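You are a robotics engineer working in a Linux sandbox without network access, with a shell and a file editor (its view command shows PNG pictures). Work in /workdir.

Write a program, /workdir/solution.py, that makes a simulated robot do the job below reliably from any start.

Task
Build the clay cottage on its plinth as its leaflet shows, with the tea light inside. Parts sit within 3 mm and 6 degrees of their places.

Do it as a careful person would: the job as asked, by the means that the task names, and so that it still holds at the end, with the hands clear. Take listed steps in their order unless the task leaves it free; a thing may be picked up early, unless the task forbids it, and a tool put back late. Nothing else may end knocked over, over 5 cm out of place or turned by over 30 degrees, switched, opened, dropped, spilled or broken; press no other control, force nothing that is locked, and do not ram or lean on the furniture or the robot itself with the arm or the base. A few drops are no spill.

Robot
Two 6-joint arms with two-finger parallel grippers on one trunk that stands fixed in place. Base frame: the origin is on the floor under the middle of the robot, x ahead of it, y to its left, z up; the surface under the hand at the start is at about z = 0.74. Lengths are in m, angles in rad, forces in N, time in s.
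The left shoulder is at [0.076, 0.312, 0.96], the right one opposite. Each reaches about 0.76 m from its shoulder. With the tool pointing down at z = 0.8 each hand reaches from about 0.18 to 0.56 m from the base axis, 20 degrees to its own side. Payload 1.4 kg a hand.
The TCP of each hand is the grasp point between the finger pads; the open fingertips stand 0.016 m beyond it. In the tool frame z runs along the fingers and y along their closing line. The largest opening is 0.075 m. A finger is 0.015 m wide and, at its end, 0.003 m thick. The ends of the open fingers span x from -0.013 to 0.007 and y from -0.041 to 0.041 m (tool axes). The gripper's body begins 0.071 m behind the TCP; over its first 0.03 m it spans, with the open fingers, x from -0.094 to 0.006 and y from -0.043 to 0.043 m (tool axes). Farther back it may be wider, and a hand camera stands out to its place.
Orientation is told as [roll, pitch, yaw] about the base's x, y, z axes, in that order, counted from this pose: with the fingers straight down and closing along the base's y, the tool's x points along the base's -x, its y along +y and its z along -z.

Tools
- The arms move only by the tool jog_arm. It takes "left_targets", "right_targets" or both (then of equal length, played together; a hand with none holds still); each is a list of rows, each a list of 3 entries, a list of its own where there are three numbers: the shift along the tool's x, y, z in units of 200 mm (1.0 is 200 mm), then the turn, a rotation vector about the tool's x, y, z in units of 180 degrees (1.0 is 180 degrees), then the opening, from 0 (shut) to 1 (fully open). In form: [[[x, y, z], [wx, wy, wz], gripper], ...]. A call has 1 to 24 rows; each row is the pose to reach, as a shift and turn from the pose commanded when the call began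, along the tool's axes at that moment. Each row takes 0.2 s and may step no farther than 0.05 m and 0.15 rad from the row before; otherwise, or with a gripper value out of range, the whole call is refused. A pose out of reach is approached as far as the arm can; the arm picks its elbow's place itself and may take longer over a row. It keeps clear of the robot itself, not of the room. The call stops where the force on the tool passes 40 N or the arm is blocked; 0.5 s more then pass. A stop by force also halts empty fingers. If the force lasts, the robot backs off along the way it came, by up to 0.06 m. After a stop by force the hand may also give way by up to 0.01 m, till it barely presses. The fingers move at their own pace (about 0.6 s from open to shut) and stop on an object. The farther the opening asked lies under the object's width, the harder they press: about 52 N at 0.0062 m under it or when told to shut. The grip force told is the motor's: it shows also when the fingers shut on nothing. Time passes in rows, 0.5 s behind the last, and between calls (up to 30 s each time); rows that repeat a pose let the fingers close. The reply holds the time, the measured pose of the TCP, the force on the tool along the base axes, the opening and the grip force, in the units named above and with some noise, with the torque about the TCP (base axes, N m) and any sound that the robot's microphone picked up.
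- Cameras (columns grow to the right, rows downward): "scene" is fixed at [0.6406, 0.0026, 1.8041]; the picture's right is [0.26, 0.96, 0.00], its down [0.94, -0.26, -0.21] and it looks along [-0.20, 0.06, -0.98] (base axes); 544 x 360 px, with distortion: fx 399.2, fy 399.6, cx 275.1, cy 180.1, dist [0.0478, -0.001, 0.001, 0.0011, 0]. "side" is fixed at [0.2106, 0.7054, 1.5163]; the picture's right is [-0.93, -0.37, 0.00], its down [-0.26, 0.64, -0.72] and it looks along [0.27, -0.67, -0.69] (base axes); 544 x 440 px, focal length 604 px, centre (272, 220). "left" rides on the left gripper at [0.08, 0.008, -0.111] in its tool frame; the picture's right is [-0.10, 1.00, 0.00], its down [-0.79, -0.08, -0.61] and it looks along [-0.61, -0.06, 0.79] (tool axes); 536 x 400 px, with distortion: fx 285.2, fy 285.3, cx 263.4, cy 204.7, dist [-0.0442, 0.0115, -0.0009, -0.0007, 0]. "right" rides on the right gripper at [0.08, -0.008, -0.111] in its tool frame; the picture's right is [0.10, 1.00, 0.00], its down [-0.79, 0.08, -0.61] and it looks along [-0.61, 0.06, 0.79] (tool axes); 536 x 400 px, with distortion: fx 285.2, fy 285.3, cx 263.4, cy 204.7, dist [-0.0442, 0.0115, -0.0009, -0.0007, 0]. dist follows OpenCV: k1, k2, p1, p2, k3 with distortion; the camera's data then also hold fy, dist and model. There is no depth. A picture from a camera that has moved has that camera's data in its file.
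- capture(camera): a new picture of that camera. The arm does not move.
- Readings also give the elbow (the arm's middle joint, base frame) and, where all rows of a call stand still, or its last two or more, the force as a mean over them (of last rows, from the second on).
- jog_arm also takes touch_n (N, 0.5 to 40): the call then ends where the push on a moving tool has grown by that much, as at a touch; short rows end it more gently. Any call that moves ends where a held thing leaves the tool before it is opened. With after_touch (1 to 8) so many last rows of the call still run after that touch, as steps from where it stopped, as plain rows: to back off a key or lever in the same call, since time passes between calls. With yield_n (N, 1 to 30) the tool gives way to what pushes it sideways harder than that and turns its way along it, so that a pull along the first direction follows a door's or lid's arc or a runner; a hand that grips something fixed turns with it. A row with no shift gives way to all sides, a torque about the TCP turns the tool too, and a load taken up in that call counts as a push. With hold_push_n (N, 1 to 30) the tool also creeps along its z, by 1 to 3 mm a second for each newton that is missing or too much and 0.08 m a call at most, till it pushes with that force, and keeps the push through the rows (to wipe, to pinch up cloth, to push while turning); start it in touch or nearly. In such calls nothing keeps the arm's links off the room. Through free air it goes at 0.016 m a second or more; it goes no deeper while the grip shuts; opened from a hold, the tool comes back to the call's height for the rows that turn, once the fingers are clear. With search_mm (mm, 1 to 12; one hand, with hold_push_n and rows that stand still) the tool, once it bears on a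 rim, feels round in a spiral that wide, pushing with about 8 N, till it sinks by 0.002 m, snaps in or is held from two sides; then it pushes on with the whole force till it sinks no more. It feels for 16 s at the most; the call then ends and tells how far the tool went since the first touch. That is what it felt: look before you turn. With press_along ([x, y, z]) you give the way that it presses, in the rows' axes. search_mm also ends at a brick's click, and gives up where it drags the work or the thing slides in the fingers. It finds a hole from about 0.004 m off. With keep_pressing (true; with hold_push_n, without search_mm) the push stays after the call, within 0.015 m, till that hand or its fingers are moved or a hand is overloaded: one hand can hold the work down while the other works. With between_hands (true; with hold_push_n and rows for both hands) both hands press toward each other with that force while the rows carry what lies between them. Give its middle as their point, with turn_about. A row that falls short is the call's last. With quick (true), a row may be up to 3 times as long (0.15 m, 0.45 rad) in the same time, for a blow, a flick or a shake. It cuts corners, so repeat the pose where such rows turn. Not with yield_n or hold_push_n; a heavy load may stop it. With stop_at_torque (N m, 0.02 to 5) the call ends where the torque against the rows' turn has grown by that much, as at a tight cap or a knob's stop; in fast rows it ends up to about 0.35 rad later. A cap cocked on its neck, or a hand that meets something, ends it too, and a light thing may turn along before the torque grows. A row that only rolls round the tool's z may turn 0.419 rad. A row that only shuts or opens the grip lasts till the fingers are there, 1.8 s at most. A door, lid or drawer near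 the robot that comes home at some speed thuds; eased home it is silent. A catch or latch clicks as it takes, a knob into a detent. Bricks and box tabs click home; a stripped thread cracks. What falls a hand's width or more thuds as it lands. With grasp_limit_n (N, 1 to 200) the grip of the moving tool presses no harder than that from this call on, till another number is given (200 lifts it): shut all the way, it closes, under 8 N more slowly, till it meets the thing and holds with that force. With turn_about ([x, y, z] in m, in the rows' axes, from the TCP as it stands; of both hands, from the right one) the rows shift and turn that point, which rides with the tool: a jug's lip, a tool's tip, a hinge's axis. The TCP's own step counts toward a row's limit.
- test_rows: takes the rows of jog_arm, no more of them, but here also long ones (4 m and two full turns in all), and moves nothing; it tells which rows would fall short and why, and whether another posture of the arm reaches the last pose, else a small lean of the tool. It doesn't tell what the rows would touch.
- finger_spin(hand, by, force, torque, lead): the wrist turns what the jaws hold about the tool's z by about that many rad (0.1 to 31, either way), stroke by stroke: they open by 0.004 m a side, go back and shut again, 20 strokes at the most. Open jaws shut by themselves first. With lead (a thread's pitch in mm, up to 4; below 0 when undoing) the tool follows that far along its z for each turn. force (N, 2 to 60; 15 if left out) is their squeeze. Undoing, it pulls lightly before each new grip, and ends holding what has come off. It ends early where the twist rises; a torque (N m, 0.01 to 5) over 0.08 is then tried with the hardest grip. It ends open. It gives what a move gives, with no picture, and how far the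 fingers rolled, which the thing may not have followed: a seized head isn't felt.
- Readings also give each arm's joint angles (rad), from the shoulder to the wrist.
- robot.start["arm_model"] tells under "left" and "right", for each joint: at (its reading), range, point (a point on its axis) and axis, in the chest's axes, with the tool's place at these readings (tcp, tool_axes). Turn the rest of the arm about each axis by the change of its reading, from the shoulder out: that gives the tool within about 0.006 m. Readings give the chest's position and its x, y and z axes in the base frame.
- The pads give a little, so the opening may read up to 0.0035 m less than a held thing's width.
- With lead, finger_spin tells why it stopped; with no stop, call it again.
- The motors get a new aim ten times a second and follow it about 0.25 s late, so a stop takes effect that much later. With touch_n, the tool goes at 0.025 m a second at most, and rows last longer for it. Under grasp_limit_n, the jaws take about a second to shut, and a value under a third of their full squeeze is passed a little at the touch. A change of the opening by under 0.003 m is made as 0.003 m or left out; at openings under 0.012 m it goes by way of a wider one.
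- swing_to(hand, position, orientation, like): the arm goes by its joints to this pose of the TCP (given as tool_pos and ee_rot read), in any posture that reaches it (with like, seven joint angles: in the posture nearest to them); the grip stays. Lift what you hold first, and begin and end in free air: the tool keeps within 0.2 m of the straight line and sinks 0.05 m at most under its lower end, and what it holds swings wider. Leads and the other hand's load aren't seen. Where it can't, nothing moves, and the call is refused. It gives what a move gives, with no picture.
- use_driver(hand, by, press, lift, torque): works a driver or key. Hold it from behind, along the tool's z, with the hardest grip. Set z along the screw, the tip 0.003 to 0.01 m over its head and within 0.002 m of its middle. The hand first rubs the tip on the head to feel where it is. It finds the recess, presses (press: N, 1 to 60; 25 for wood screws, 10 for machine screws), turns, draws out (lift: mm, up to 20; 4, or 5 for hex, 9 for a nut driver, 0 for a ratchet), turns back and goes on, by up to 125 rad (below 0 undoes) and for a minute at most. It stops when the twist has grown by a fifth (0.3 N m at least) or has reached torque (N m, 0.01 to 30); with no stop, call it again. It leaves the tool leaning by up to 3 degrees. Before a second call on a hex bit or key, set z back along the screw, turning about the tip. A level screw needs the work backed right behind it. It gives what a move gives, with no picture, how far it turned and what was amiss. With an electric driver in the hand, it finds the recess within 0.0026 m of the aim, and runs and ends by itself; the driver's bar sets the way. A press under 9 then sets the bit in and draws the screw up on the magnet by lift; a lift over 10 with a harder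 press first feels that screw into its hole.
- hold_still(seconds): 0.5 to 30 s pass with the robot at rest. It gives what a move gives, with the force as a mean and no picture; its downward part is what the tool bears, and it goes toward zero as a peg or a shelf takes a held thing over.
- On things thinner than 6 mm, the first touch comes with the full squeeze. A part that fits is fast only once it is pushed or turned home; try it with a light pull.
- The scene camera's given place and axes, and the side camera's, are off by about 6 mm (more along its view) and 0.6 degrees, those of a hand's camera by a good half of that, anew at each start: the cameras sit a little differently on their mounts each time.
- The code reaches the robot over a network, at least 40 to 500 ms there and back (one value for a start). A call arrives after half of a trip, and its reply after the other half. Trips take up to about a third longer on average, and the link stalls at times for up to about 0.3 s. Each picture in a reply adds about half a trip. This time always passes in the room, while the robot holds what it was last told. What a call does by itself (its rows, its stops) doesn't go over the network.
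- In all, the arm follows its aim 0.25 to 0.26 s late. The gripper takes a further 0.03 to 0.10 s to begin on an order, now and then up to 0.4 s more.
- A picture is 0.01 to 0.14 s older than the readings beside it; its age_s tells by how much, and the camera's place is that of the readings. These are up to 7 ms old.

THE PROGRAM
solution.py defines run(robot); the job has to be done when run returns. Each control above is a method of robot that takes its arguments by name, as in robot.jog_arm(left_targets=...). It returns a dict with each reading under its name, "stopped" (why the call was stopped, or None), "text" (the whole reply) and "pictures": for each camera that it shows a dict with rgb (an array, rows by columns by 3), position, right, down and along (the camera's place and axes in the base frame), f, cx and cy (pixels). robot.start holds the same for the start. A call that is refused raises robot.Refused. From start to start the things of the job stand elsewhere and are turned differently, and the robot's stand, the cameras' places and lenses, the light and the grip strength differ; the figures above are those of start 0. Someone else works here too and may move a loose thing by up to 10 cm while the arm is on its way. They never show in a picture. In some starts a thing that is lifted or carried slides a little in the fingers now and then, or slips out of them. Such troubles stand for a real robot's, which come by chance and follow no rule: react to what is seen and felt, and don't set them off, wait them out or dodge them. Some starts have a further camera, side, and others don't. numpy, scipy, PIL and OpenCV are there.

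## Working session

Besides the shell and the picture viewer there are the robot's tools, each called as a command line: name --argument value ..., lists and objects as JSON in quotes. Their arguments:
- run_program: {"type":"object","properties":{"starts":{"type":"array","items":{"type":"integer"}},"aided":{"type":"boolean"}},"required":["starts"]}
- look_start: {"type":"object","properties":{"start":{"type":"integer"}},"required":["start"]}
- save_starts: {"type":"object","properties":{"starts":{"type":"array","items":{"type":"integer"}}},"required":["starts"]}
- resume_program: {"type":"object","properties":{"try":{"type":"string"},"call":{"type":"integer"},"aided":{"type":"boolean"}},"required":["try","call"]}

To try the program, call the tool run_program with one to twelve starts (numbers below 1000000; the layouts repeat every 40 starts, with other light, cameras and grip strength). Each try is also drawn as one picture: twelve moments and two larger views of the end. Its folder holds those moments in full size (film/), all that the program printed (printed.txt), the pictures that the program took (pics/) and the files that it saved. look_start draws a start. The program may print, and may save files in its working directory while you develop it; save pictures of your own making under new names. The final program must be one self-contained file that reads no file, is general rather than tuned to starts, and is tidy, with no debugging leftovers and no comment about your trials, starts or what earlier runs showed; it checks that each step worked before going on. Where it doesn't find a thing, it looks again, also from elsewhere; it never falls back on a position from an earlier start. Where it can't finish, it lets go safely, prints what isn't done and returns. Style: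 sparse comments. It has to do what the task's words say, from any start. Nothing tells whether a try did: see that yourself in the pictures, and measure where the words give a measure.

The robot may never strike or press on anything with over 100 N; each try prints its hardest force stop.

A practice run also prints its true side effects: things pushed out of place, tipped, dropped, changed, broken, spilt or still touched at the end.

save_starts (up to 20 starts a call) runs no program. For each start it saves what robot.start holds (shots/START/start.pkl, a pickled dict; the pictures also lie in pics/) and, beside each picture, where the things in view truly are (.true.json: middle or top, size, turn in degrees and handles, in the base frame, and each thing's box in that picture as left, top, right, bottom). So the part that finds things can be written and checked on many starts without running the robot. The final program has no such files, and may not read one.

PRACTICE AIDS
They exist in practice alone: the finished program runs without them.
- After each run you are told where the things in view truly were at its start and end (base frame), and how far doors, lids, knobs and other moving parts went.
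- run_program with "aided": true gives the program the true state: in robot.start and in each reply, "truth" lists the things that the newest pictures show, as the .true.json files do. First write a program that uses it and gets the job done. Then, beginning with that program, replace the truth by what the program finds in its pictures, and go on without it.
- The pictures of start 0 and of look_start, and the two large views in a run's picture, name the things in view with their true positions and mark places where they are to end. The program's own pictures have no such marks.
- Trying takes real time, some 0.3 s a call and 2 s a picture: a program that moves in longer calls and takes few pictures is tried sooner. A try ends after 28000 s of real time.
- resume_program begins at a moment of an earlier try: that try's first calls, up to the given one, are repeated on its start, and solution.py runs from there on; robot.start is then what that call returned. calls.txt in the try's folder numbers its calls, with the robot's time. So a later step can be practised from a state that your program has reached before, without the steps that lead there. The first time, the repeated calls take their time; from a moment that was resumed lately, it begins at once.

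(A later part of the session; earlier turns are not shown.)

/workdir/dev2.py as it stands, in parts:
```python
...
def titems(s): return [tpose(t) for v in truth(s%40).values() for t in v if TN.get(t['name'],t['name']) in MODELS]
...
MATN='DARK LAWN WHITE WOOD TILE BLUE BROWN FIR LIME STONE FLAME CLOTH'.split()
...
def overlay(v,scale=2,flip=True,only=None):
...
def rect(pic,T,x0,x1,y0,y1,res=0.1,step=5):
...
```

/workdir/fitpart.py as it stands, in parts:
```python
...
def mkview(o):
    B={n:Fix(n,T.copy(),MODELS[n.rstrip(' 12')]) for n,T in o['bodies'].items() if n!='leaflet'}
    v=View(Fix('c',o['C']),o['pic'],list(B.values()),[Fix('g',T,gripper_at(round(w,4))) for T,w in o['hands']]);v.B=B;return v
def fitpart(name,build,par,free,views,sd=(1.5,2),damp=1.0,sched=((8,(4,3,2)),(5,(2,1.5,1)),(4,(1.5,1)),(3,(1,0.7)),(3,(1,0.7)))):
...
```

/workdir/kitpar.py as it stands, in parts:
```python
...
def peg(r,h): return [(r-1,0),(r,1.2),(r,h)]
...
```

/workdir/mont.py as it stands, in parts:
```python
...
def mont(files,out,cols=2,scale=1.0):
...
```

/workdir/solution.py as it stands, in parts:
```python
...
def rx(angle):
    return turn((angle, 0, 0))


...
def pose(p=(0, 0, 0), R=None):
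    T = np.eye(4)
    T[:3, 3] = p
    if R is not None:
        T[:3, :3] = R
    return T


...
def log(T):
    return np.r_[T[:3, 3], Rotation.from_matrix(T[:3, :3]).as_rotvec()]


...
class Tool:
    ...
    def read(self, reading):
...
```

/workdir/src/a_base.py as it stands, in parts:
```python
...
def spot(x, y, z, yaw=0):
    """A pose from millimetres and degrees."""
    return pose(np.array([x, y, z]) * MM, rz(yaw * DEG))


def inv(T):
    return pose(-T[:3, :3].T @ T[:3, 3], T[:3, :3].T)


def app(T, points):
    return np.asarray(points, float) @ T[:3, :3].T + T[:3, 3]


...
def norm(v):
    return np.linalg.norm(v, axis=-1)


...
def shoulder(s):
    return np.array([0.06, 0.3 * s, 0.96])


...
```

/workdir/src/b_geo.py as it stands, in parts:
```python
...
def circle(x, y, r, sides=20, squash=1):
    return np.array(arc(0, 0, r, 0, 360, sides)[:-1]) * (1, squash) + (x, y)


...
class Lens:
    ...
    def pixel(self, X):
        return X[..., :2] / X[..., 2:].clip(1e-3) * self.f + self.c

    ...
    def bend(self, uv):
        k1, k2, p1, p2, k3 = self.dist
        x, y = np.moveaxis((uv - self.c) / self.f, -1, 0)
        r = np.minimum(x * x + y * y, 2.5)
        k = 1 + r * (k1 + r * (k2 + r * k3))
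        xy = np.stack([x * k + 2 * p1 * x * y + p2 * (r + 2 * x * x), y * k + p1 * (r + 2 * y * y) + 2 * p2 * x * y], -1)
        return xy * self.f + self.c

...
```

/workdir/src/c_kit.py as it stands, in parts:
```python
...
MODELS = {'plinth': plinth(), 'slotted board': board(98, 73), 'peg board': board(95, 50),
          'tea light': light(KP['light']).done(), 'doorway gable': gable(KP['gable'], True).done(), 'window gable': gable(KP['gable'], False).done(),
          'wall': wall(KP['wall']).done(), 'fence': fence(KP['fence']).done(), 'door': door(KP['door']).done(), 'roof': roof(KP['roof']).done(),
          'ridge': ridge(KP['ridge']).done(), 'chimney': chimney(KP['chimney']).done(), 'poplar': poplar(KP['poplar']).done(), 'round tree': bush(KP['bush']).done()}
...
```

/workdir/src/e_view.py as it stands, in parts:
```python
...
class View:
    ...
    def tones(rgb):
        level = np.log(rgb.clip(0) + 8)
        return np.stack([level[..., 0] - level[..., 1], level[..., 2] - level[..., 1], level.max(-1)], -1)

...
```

View /workdir/v/a.png

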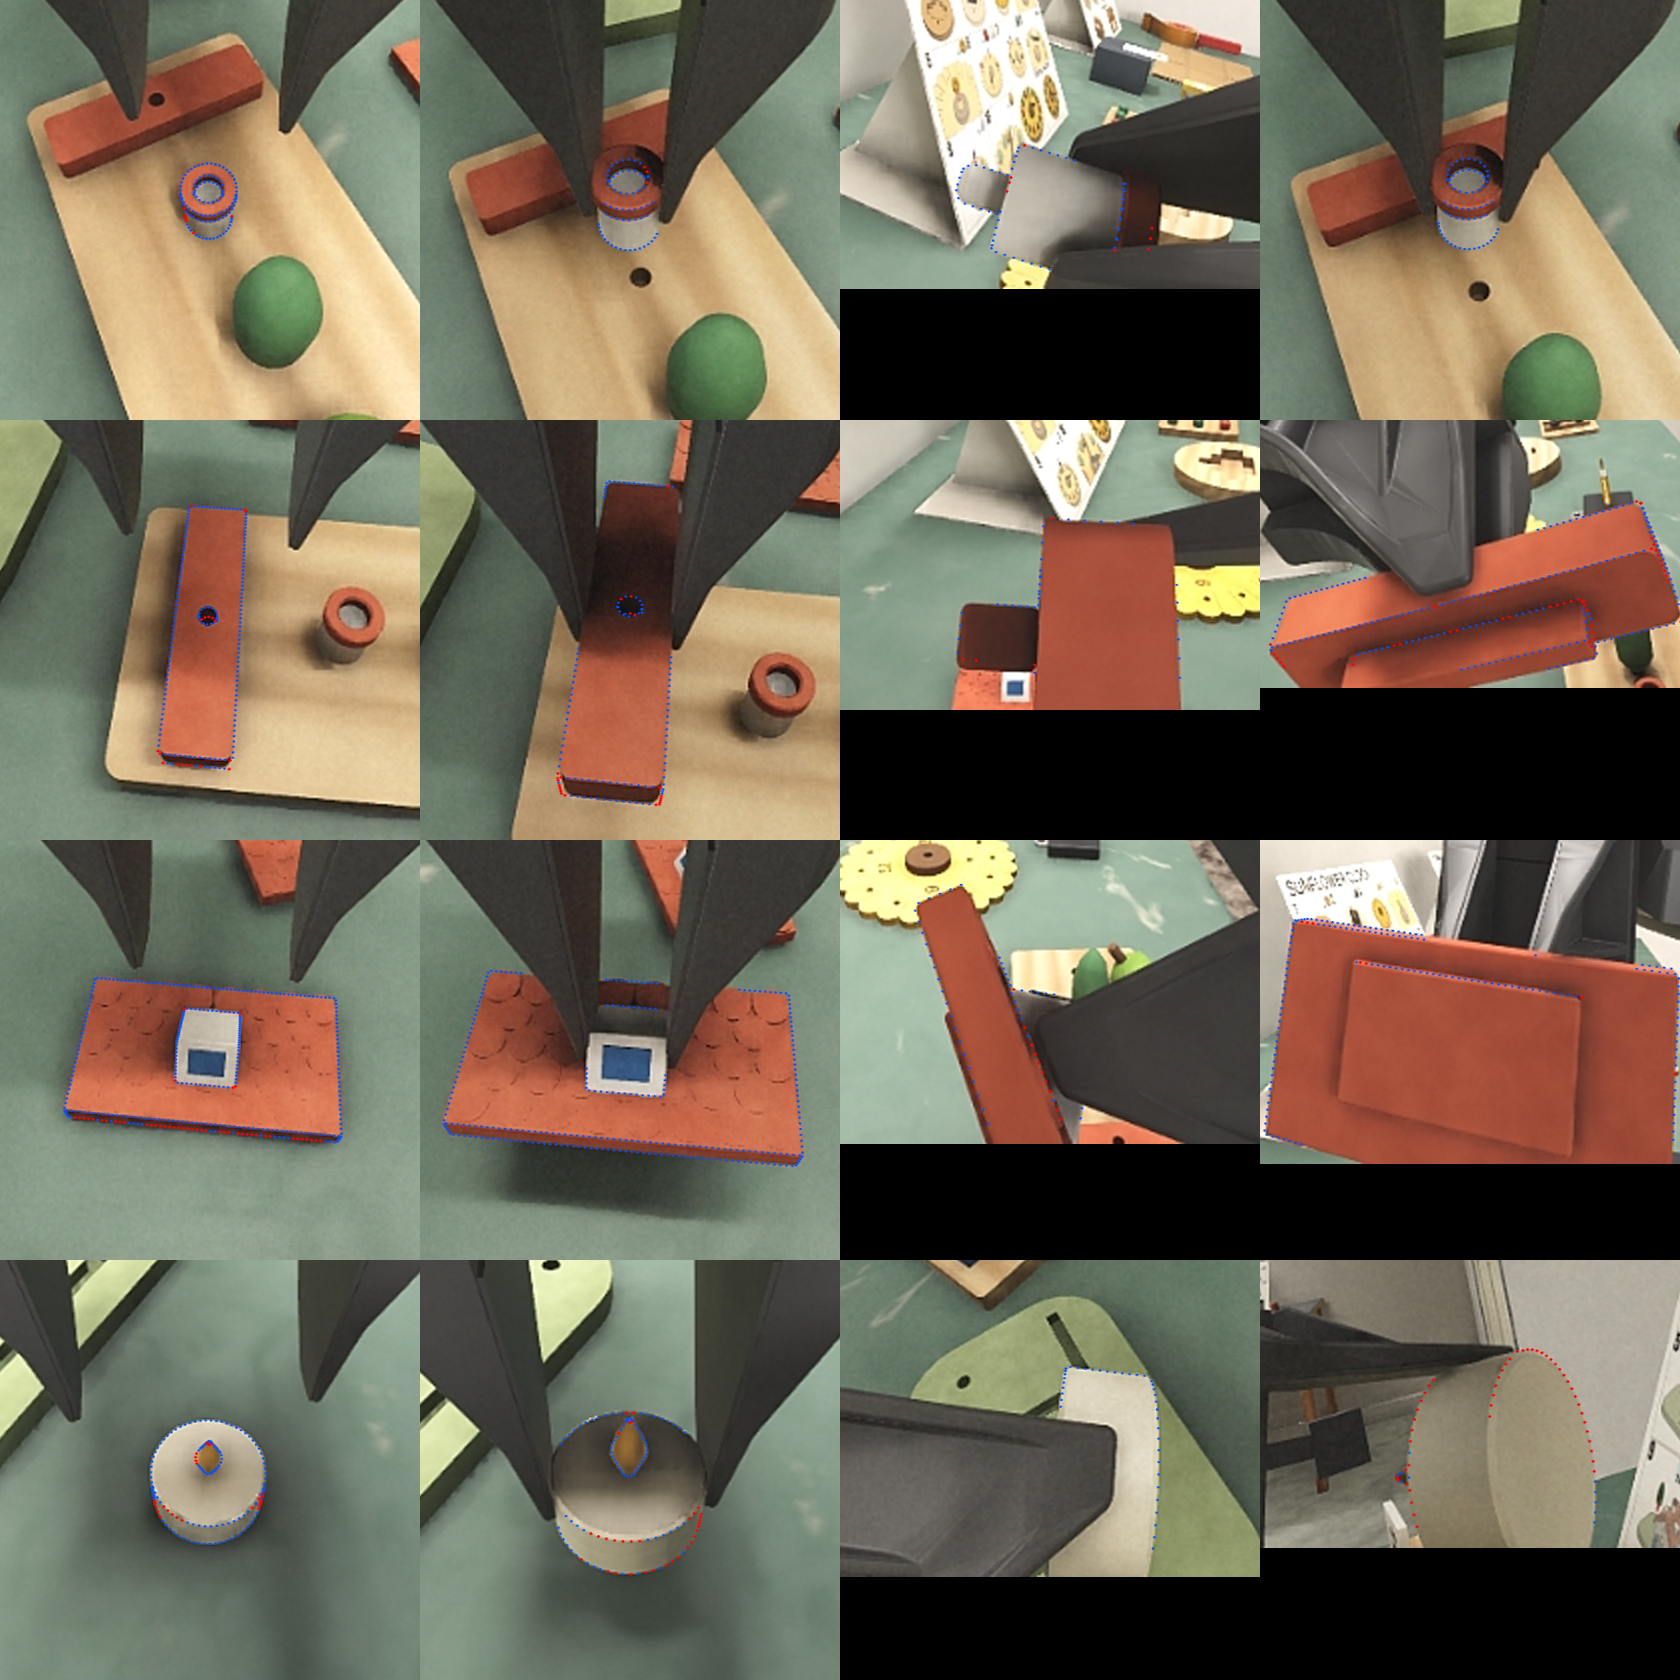

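```bash
cd /workdir; cat > t.py <<'E'
exec(open('fitpart.py').read())
name='doorway gable'
O=[o for o in A if o['tag'][1]==name or o['tag'][:2] in(('pre','wall 1'),('pre','door'))]
print([o['tag'] for o in O])
ims=[overlay(mkview(o),1.5)[:,100:700] for o in O]
mont(ims,'v/a.png',3)
XZ=pose(R=rx(np.pi/2))
# face-on views from run 006
import glob
E
python3 t.py; sed -n 1,60p runs/006_start38/solution.py | grep -n "log.append" ; python3 -c "
import pickle
l=pickle.load(open('/workdir/runs/006_start38/log.pkl','rb'));print([(k,x[0]) for k,x in enumerate(l)])"
```

```text
[('pre', 'doorway gable'), ('held', 'doorway gable'), ('show', 'doorway gable', (0, 1, 0)), ('show', 'doorway gable', (1, 0, 0)), ('back', 'doorway gable'), ('after', 'doorway gable'), ('pre', 'wall 1'), ('pre', 'door')]
[(0, 'plinth'), (1, 'plinth'), (2, 'plinth'), (3, 'plinth'), (4, 'plinth'), (5, 'plinth'), (6, 'plinth'), (7, 'plinth'), (8, 'plinth'), (9, 'plinth'), (10, 'plinth'), (11, 'plinth'), (12, 'plinth'), (13, 'plinth'), (14, 'plinth'), (15, 'plinth'), (16, 'plinth'), (17, 'plinth'), (18, 'plinth'), (19, 'plinth'), (20, 'plinth'), (21, 'plinth'), (22, 'plinth'), (23, 'plinth'), (24, 'plinth'), (25, 'plinth'), (26, 'plinth'), (27, 'plinth'), (28, 'plinth'), (29, 'plinth'), (30, 'plinth'), (31, 'plinth'), (32, 'plinth'), (33, 'plinth'), (34, 'plinth'), (35, 'plinth'), (36, 'plinth'), (37, 'plinth'), (38, 'plinth'), (39, 'plinth'), (40, 'slot'), (41, 'slot'), (42, 'slot'), (43, 'slot'), (44, 'slot'), (45, 'slot'), (46, 'slot'), (47, 'slot'), (48, 'slot'), (49, 'slot'), (50, 'slot'), (51, 'slot'), (52, 'peg'), (53, 'peg'), (54, 'peg'), (55, 'peg'), (56, 'peg'), (57, 'peg'), (58, 'peg'), (59, 'peg'), (60, 'peg'), (61, 'peg'), (62, 'roof'), (63, 'roof'), (64, 'roof'), (65, 'roof'), (66, 'roof'), (67, 'roof'),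 (68, 'roof'), (69, 'roof'), (70, 'roof'), (71, 'roof')]
```

View /workdir/v/a.png

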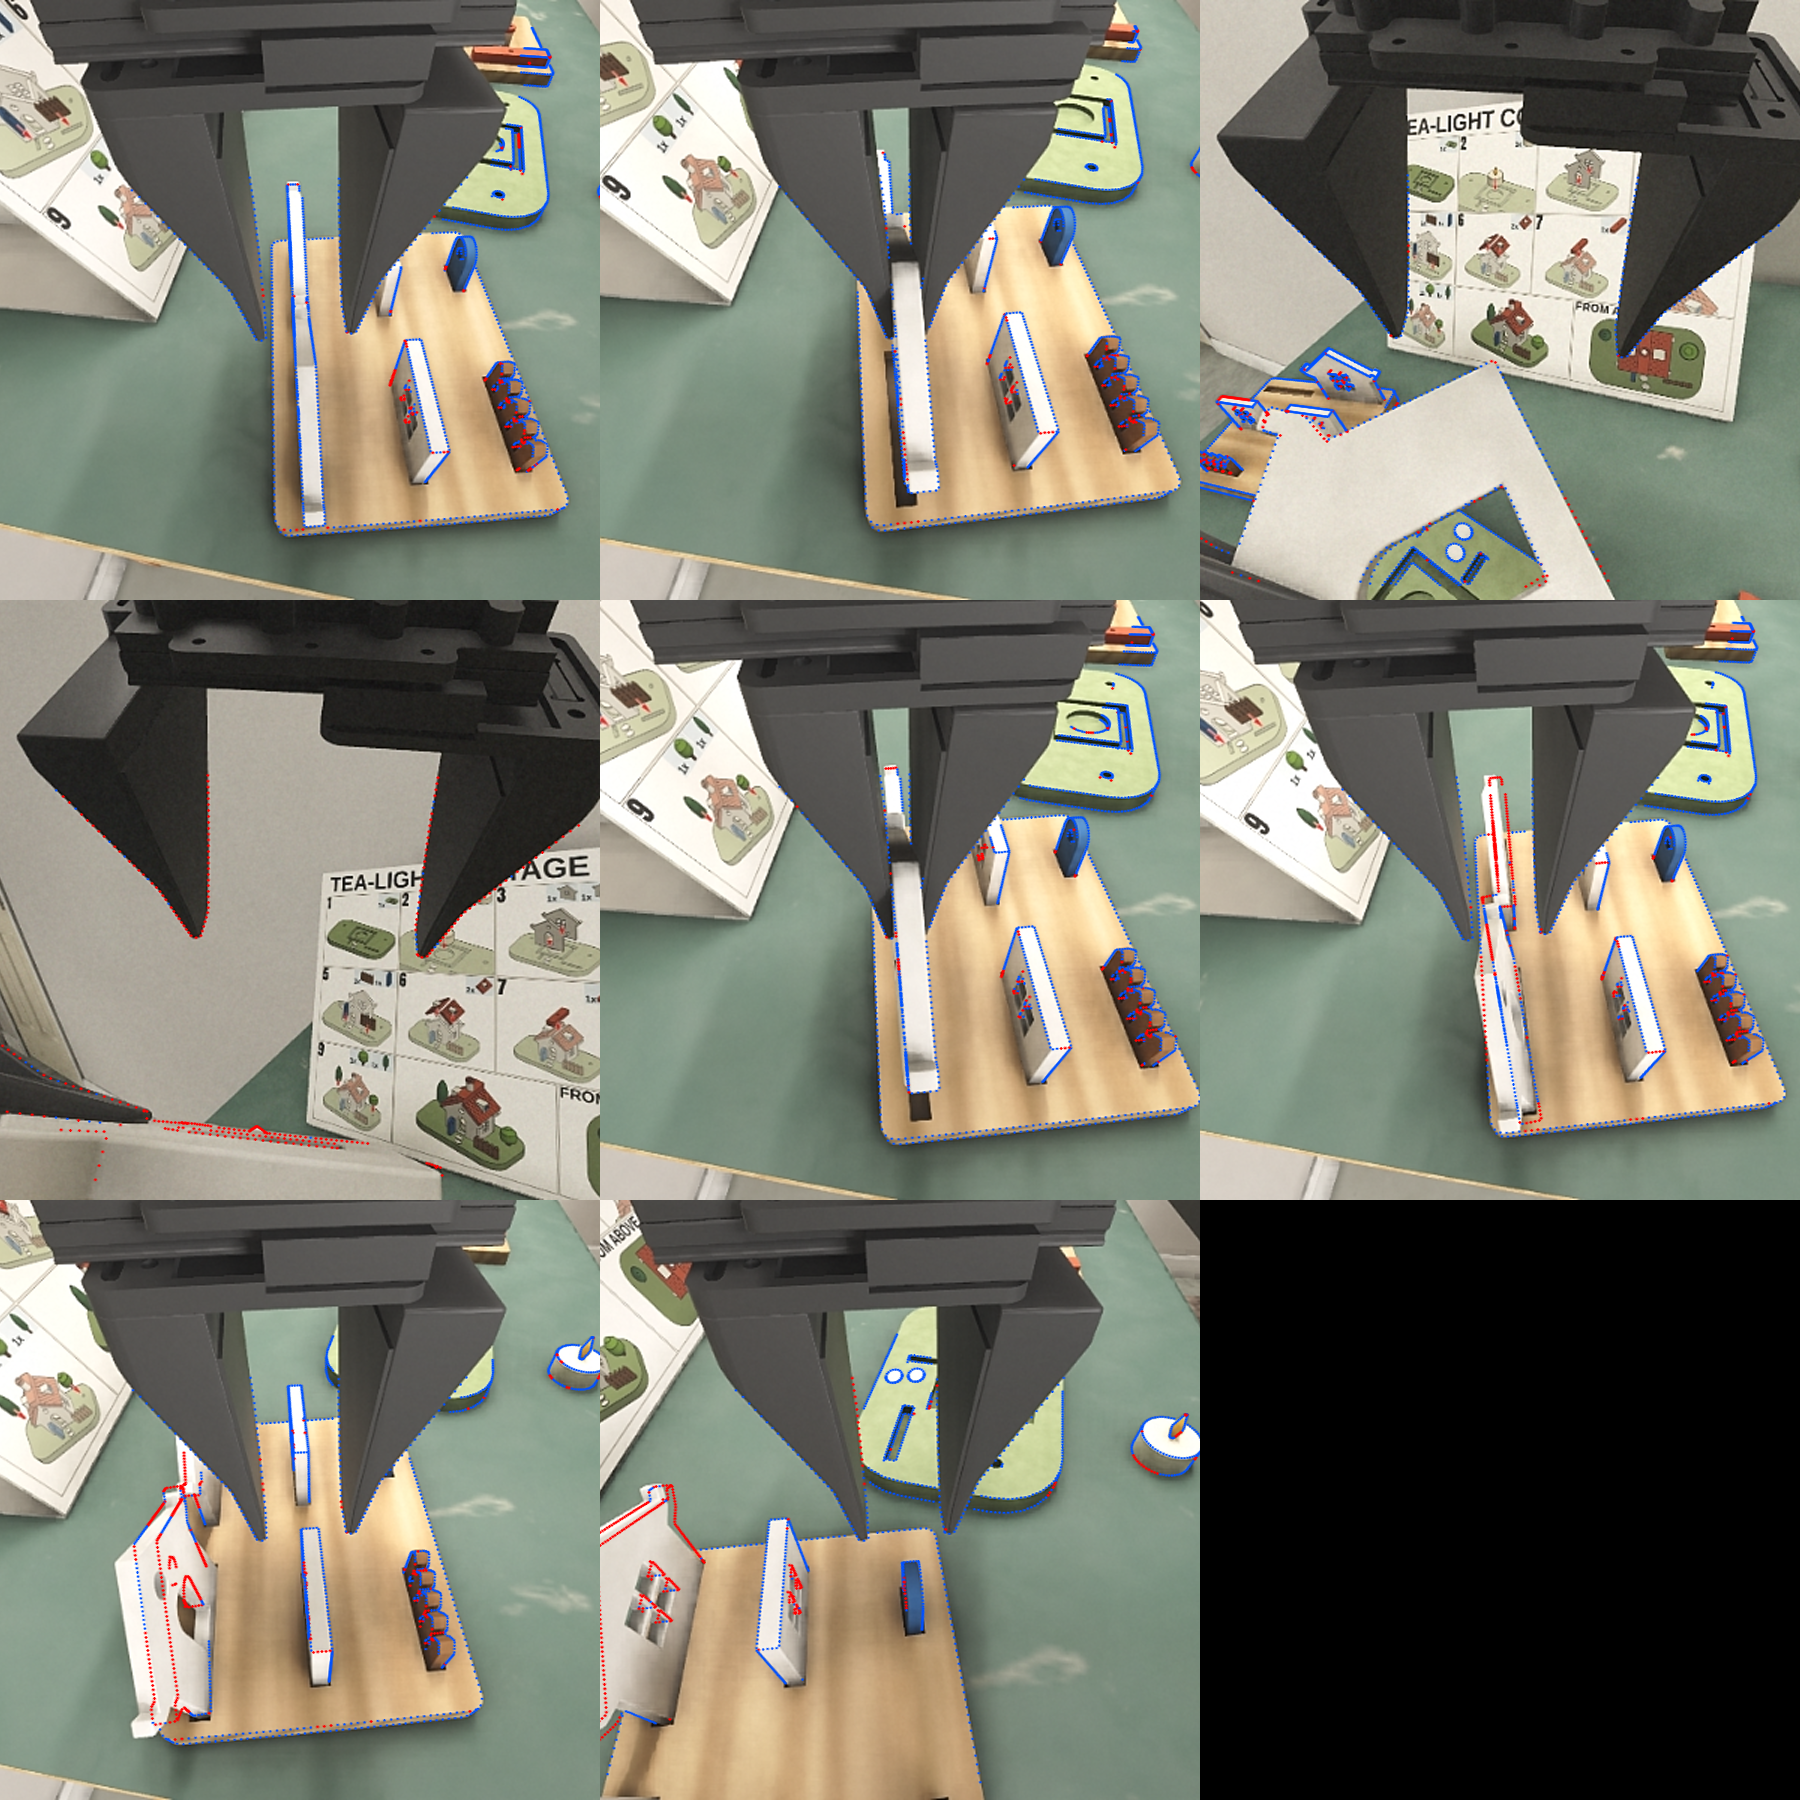

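```bash
cd /workdir; cat > t.py <<'E'
exec(open('fitpart.py').read())
A=pickle.load(open('runs/009_start38/log.pkl','rb'))+A[:3]
l6=pickle.load(open('runs/006_start38/log.pkl','rb'));TS=pickle.load(open('sbfit.pkl','rb'))
ims=[]
for k in (5,7,10,2):
    T=TS[k]@pose((0,0.051,-0.0095),rx(np.pi/2));print(inv(TS[k])[:3,3])
    ims.append(rect(l6[40+k][4],T,-110,110,30,92,0.125))
mont(ims,'v/a.png',1)
for s in range(40):
    it=titems(s);f=lambda T:min(norm(T[:2,3]-shoulder(q)[:2]) for q in (1,-1))
    print(s,' '.join('%s %.3f'%(n[:4],f(T)) for n,T in it if n in('plinth','roof','tea light','doorway gable','window gable','ridge','round tree')))
E
python3 t.py
```

```text
[-0.013 -0.225  0.179]
[ 0.078 -0.135  0.242]
[ 0.166 -0.125  0.183]
[-0.073 -0.032  0.256]
0 plin 0.458 door 0.539 wind 0.550 roof 0.618 roof 0.593 ridg 0.439 roun 0.412 tea  0.611
1 plin 0.515 door 0.516 wind 0.525 roof 0.628 roof 0.527 ridg 0.339 roun 0.278 tea  0.391
2 plin 0.441 door 0.504 wind 0.527 roof 0.592 roof 0.507 ridg 0.356 roun 0.382 tea  0.266
3 plin 0.587 door 0.531 wind 0.541 roof 0.547 roof 0.616 ridg 0.434 roun 0.400 tea  0.481
4 plin 0.435 door 0.477 wind 0.469 roof 0.374 roof 0.550 ridg 0.390 roun 0.299 tea  0.259
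5 plin 0.518 door 0.525 wind 0.544 roof 0.296 roof 0.620 ridg 0.365 roun 0.435 tea  0.378
6 plin 0.445 door 0.429 wind 0.414 roof 0.558 roof 0.417 ridg 0.315 roun 0.281 tea  0.544
7 plin 0.392 door 0.527 wind 0.534 roof 0.576 roof 0.281 ridg 0.384 roun 0.403 tea  0.288
8 plin 0.486 door 0.538 wind 0.533 roof 0.358 roof 0.601 ridg 0.383 roun 0.322 tea  0.257
9 plin 0.531 door 0.593 wind 0.576 roof 0.645 roof 0.626 ridg 0.433 roun 0.459 tea  0.387
10 plin 0.545 door 0.544 wind 0.574 roof 0.634 roof 0.623 ridg 0.461 roun 0.440 tea  0.376
11 plin 0.451 door 0.396 wind 0.407 roof 0.269 roof 0.571 ridg 0.390 roun 0.364 tea  0.239
12 plin 0.541 door 0.526 wind 0.534 roof 0.540 roof 0.467 ridg 0.372 roun 0.313 tea  0.322
13 plin 0.567 door 0.487 wind 0.488 roof 0.417 roof 0.550 ridg 0.407 roun 0.337 tea  0.332
14 plin 0.381 door 0.445 wind 0.451 roof 0.485 roof 0.502 ridg 0.325 roun 0.344 tea  0.264
15 plin 0.559 door 0.505 wind 0.529 roof 0.636 roof 0.572 ridg 0.427 roun 0.417 tea  0.660
16 plin 0.434 door 0.504 wind 0.494 roof 0.581 roof 0.455 ridg 0.341 roun 0.317 tea  0.530
17 plin 0.534 door 0.525 wind 0.542 roof 0.514 roof 0.485 ridg 0.393 roun 0.343 tea  0.350
18 plin 0.526 door 0.570 wind 0.574 roof 0.388 roof 0.595 ridg 0.328 roun 0.303 tea  0.307
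19 plin 0.585 door 0.503 wind 0.518 roof 0.674 roof 0.578 ridg 0.456 roun 0.421 tea  0.340
20 plin 0.453 door 0.472 wind 0.497 roof 0.523 roof 0.559 ridg 0.386 roun 0.404 tea  0.626
21 plin 0.511 door 0.587 wind 0.588 roof 0.577 roof 0.540 ridg 0.435 roun 0.385 tea  0.385
22 plin 0.493 door 0.458 wind 0.456 roof 0.525 roof 0.555 ridg 0.349 roun 0.314 tea  0.324
23 plin 0.445 door 0.503 wind 0.526 roof 0.618 roof 0.551 ridg 0.437 roun 0.407 tea  0.323
24 plin 0.349 door 0.349 wind 0.353 roof 0.491 roof 0.486 ridg 0.328 roun 0.255 tea  0.534
25 plin 0.475 door 0.557 wind 0.583 roof 0.518 roof 0.503 ridg 0.358 roun 0.343 tea  0.379
26 plin 0.466 door 0.471 wind 0.493 roof 0.572 roof 0.275 ridg 0.382 roun 0.362 tea  0.289
27 plin 0.490 door 0.516 wind 0.510 roof 0.529 roof 0.606 ridg 0.406 roun 0.355 tea  0.351
28 plin 0.542 door 0.592 wind 0.597 roof 0.705 roof 0.487 ridg 0.342 roun 0.371 tea  0.428
29 plin 0.559 door 0.552 wind 0.558 roof 0.529 roof 0.372 ridg 0.356 roun 0.291 tea  0.445
30 plin 0.472 door 0.454 wind 0.468 roof 0.370 roof 0.403 ridg 0.320 roun 0.266 tea  0.312
31 plin 0.393 door 0.365 wind 0.365 roof 0.480 roof 0.625 ridg 0.338 roun 0.261 tea  0.245
32 plin 0.521 door 0.483 wind 0.505 roof 0.493 roof 0.704 ridg 0.349 roun 0.297 tea  0.395
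33 plin 0.530 door 0.538 wind 0.529 roof 0.438 roof 0.565 ridg 0.370 roun 0.317 tea  0.301
34 plin 0.448 door 0.452 wind 0.477 roof 0.458 roof 0.562 ridg 0.296 roun 0.332 tea  0.282
35 plin 0.478 door 0.579 wind 0.594 roof 0.637 roof 0.586 ridg 0.379 roun 0.381 tea  0.368
36 plin 0.462 door 0.405 wind 0.430 roof 0.429 roof 0.144 ridg 0.277 roun 0.280 tea  0.225
37 plin 0.460 door 0.381 wind 0.403 roof 0.562 roof 0.592 ridg 0.326 roun 0.284 tea  0.345
38 plin 0.387 door 0.421 wind 0.439 roof 0.508 roof 0.403 ridg 0.308 roun 0.254 tea  0.255
39 plin 0.490 door 0.559 wind 0.572 roof 0.655 roof 0.695 ridg 0.444 roun 0.397 tea  0.366
```

View /workdir/v/a.png

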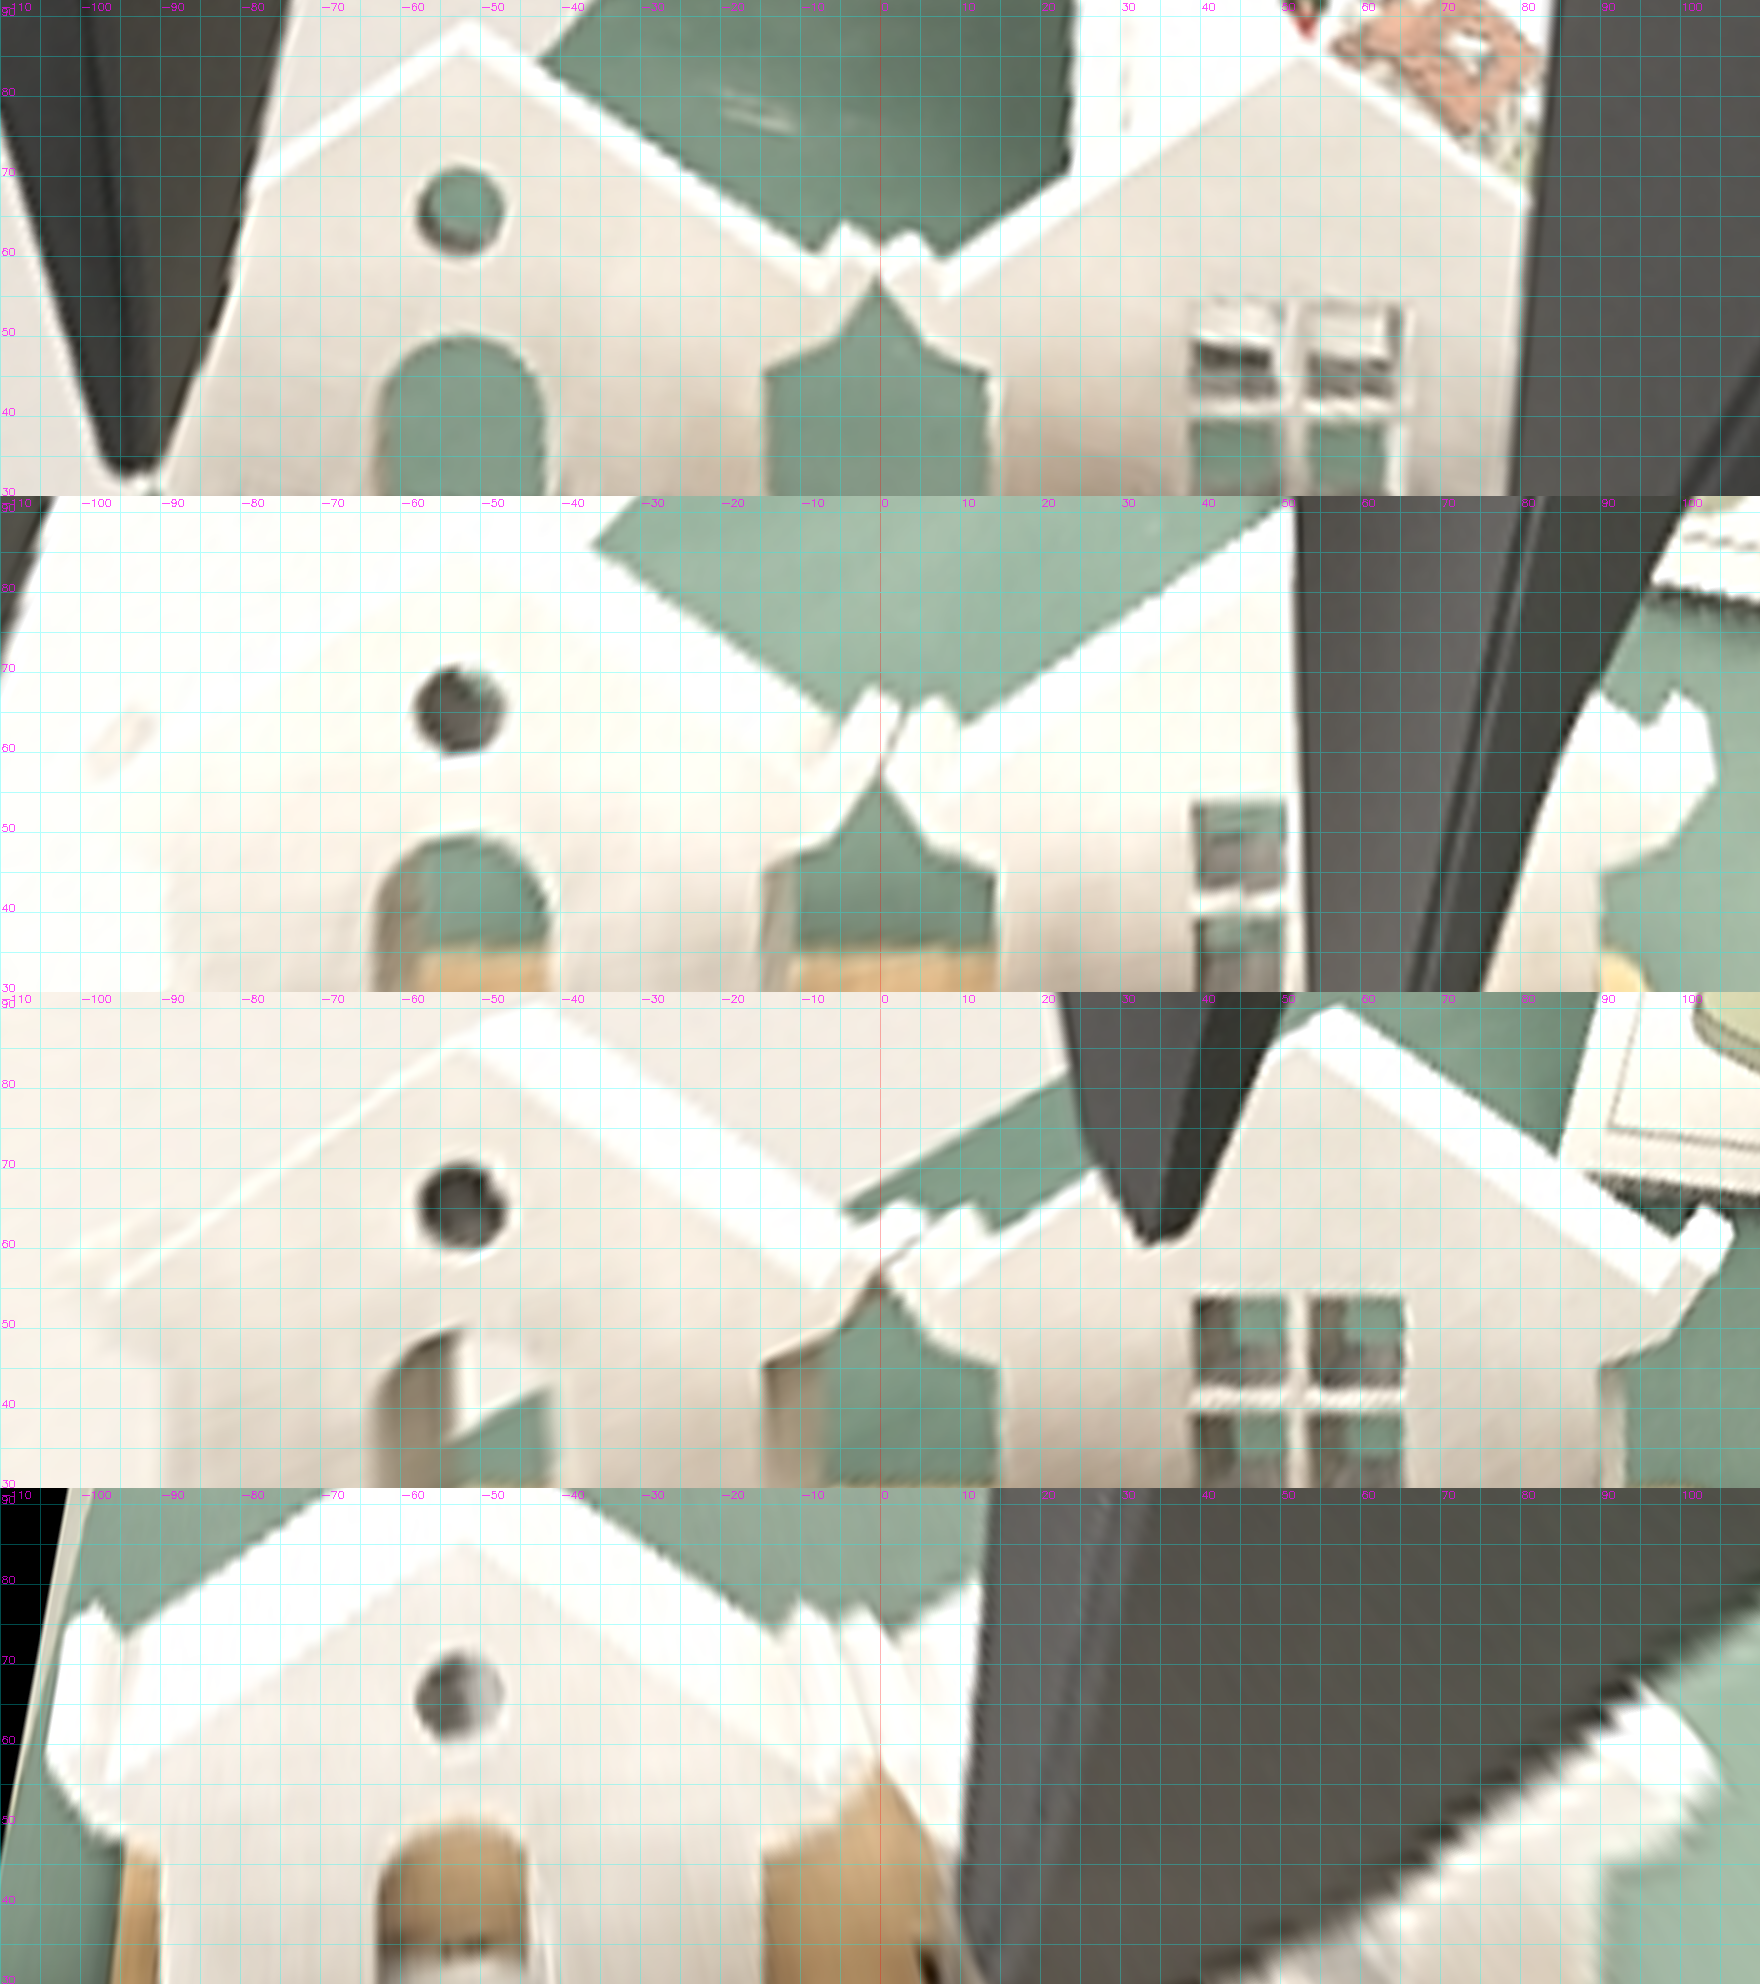

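```bash
cd /workdir
cat > t.py <<'E'
exec(open('fitpart.py').read())
import collections
S=collections.defaultdict(list)
for o in A:
    if o['tag'][1]=='roof 2' or o['tag'][0]=='back': continue
    v=mkview(o)
    for k,b in enumerate(v.shown):
        if b.name=='g' or 'gable' in b.name and o['tag'][1]!='doorway gable': continue
        for m in set(b.model.mats):
            here=cv2.erode(np.uint8((v.item==k)&(v.mat==m)&~v.hidden),np.ones((5,5)))>0
            if here.sum()>10: t=v.tones(v.flat[here])-v.neutral;S[b.name.rstrip(' 12'),MATN[m]].append(t[::1+len(t)//100])
for k,t in S.items():
    t=np.concatenate(t);print(k,len(t),*[np.percentile(t[:,c],[5,50,95]).round(2) for c in range(3)])
# leaflet corners by triangulation
ims=[]
for k,o in enumerate(A):
    if o['tag'] in(('show','doorway gable',(0,1,0)),('show','doorway gable',(1,0,0)),('show','ridge',(0,1,0)),('show','chimney',(1,0,0))):
        v=mkview(o);im=cv2.resize(o['pic']['rgb'][...,::-1],None,fx=1.6,fy=1.6);M=MODELS['leaflet'];T=inv(o['C'])@spot(696,105,740,3)
        for u in v.lens.bend(v.lens.pixel(app(T,M.points))): cv2.circle(im,tuple(np.int32(u*1.6)),2,(0,0,255),-1)
        ims.append(im[::-1,::-1].copy());print(k,o['tag'])
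mont(ims,'v/a.png',2)
E
python3 t.py
```

```text
('plinth', 'LAWN') 2699 [-0.13 -0.09 -0.08] [-0.28 -0.22 -0.17] [-0.69  0.26  0.46]
('slotted board', 'WOOD') 1947 [0.08 0.14 0.19] [-0.27 -0.21 -0.16] [-0.29  0.36  0.52]
('peg board', 'WOOD') 1682 [0.05 0.11 0.17] [-0.27 -0.2  -0.14] [-0.56  0.34  0.47]
('tea light', 'WHITE') 2072 [-0.04 -0.02  0.02] [-0.13 -0.06  0.07] [-0.35  0.2   0.57]
('doorway gable', 'WHITE') 498 [-0.14 -0.01  0.01] [-0.05  0.03  0.05] [-0.08  0.45  0.53]
('window gable', 'WHITE') 277 [-0.08 -0.01  0.06] [-0.06  0.02  0.07] [-0.12  0.44  0.57]
('wall', 'WHITE') 2919 [-0.04  0.    0.07] [-0.07  0.01  0.07] [-0.13  0.37  0.59]
('fence', 'BROWN') 1257 [0.24 0.29 0.35] [-0.33 -0.26 -0.14] [-0.86 -0.21  0.17]
('door', 'BLUE') 1094 [-0.5  -0.41 -0.22] [0.25 0.39 0.45] [-0.66 -0.07  0.29]
('ridge', 'TILE') 1346 [0.4  0.61 0.67] [-0.25 -0.21 -0.1 ] [-0.66  0.06  0.4 ]
('plinth', 'WHITE') 612 [-0.05 -0.04 -0.  ] [0.03 0.06 0.07] [0.5  0.53 0.6 ]
('roof', 'WHITE') 1595 [-0.46 -0.03  0.15] [-0.03  0.06  0.41] [-0.06  0.37  0.49]
('roof', 'TILE') 2196 [0.44 0.48 0.6 ] [-0.26 -0.23 -0.18] [-0.41  0.39  0.46]
('tea light', 'FLAME') 225 [0.21 0.25 0.26] [-0.72 -0.58 -0.45] [-0.24 -0.03  0.42]
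('chimney', 'STONE') 966 [-0.    0.03  0.14] [-0.16 -0.05  0.02] [-0.58 -0.15  0.19]
('chimney', 'TILE') 1024 [0.39 0.56 0.64] [-0.25 -0.21 -0.04] [-0.9   0.17  0.37]
('poplar', 'FIR') 1427 [-0.38 -0.34 -0.12] [-0.34 -0.3  -0.2 ] [-0.97 -0.38 -0.01]
('round tree', 'LIME') 1368 [-0.25 -0.22  0.14] [-0.69 -0.64 -0.22] [-0.73  0.08  0.34]
('poplar', 'BROWN') 93 [0.17 0.26 0.27] [-0.21 -0.19 -0.14] [-0.64 -0.32 -0.17]
('round tree', 'BROWN') 97 [-0.25 -0.24  0.2 ] [-0.7  -0.69 -0.14] [-0.6  -0.05  0.09]
2 ('show', 'doorway gable', (0, 1, 0))
3 ('show', 'doorway gable', (1, 0, 0))
32 ('show', 'ridge', (0, 1, 0))
38 ('show', 'chimney', (1, 0, 0))
```

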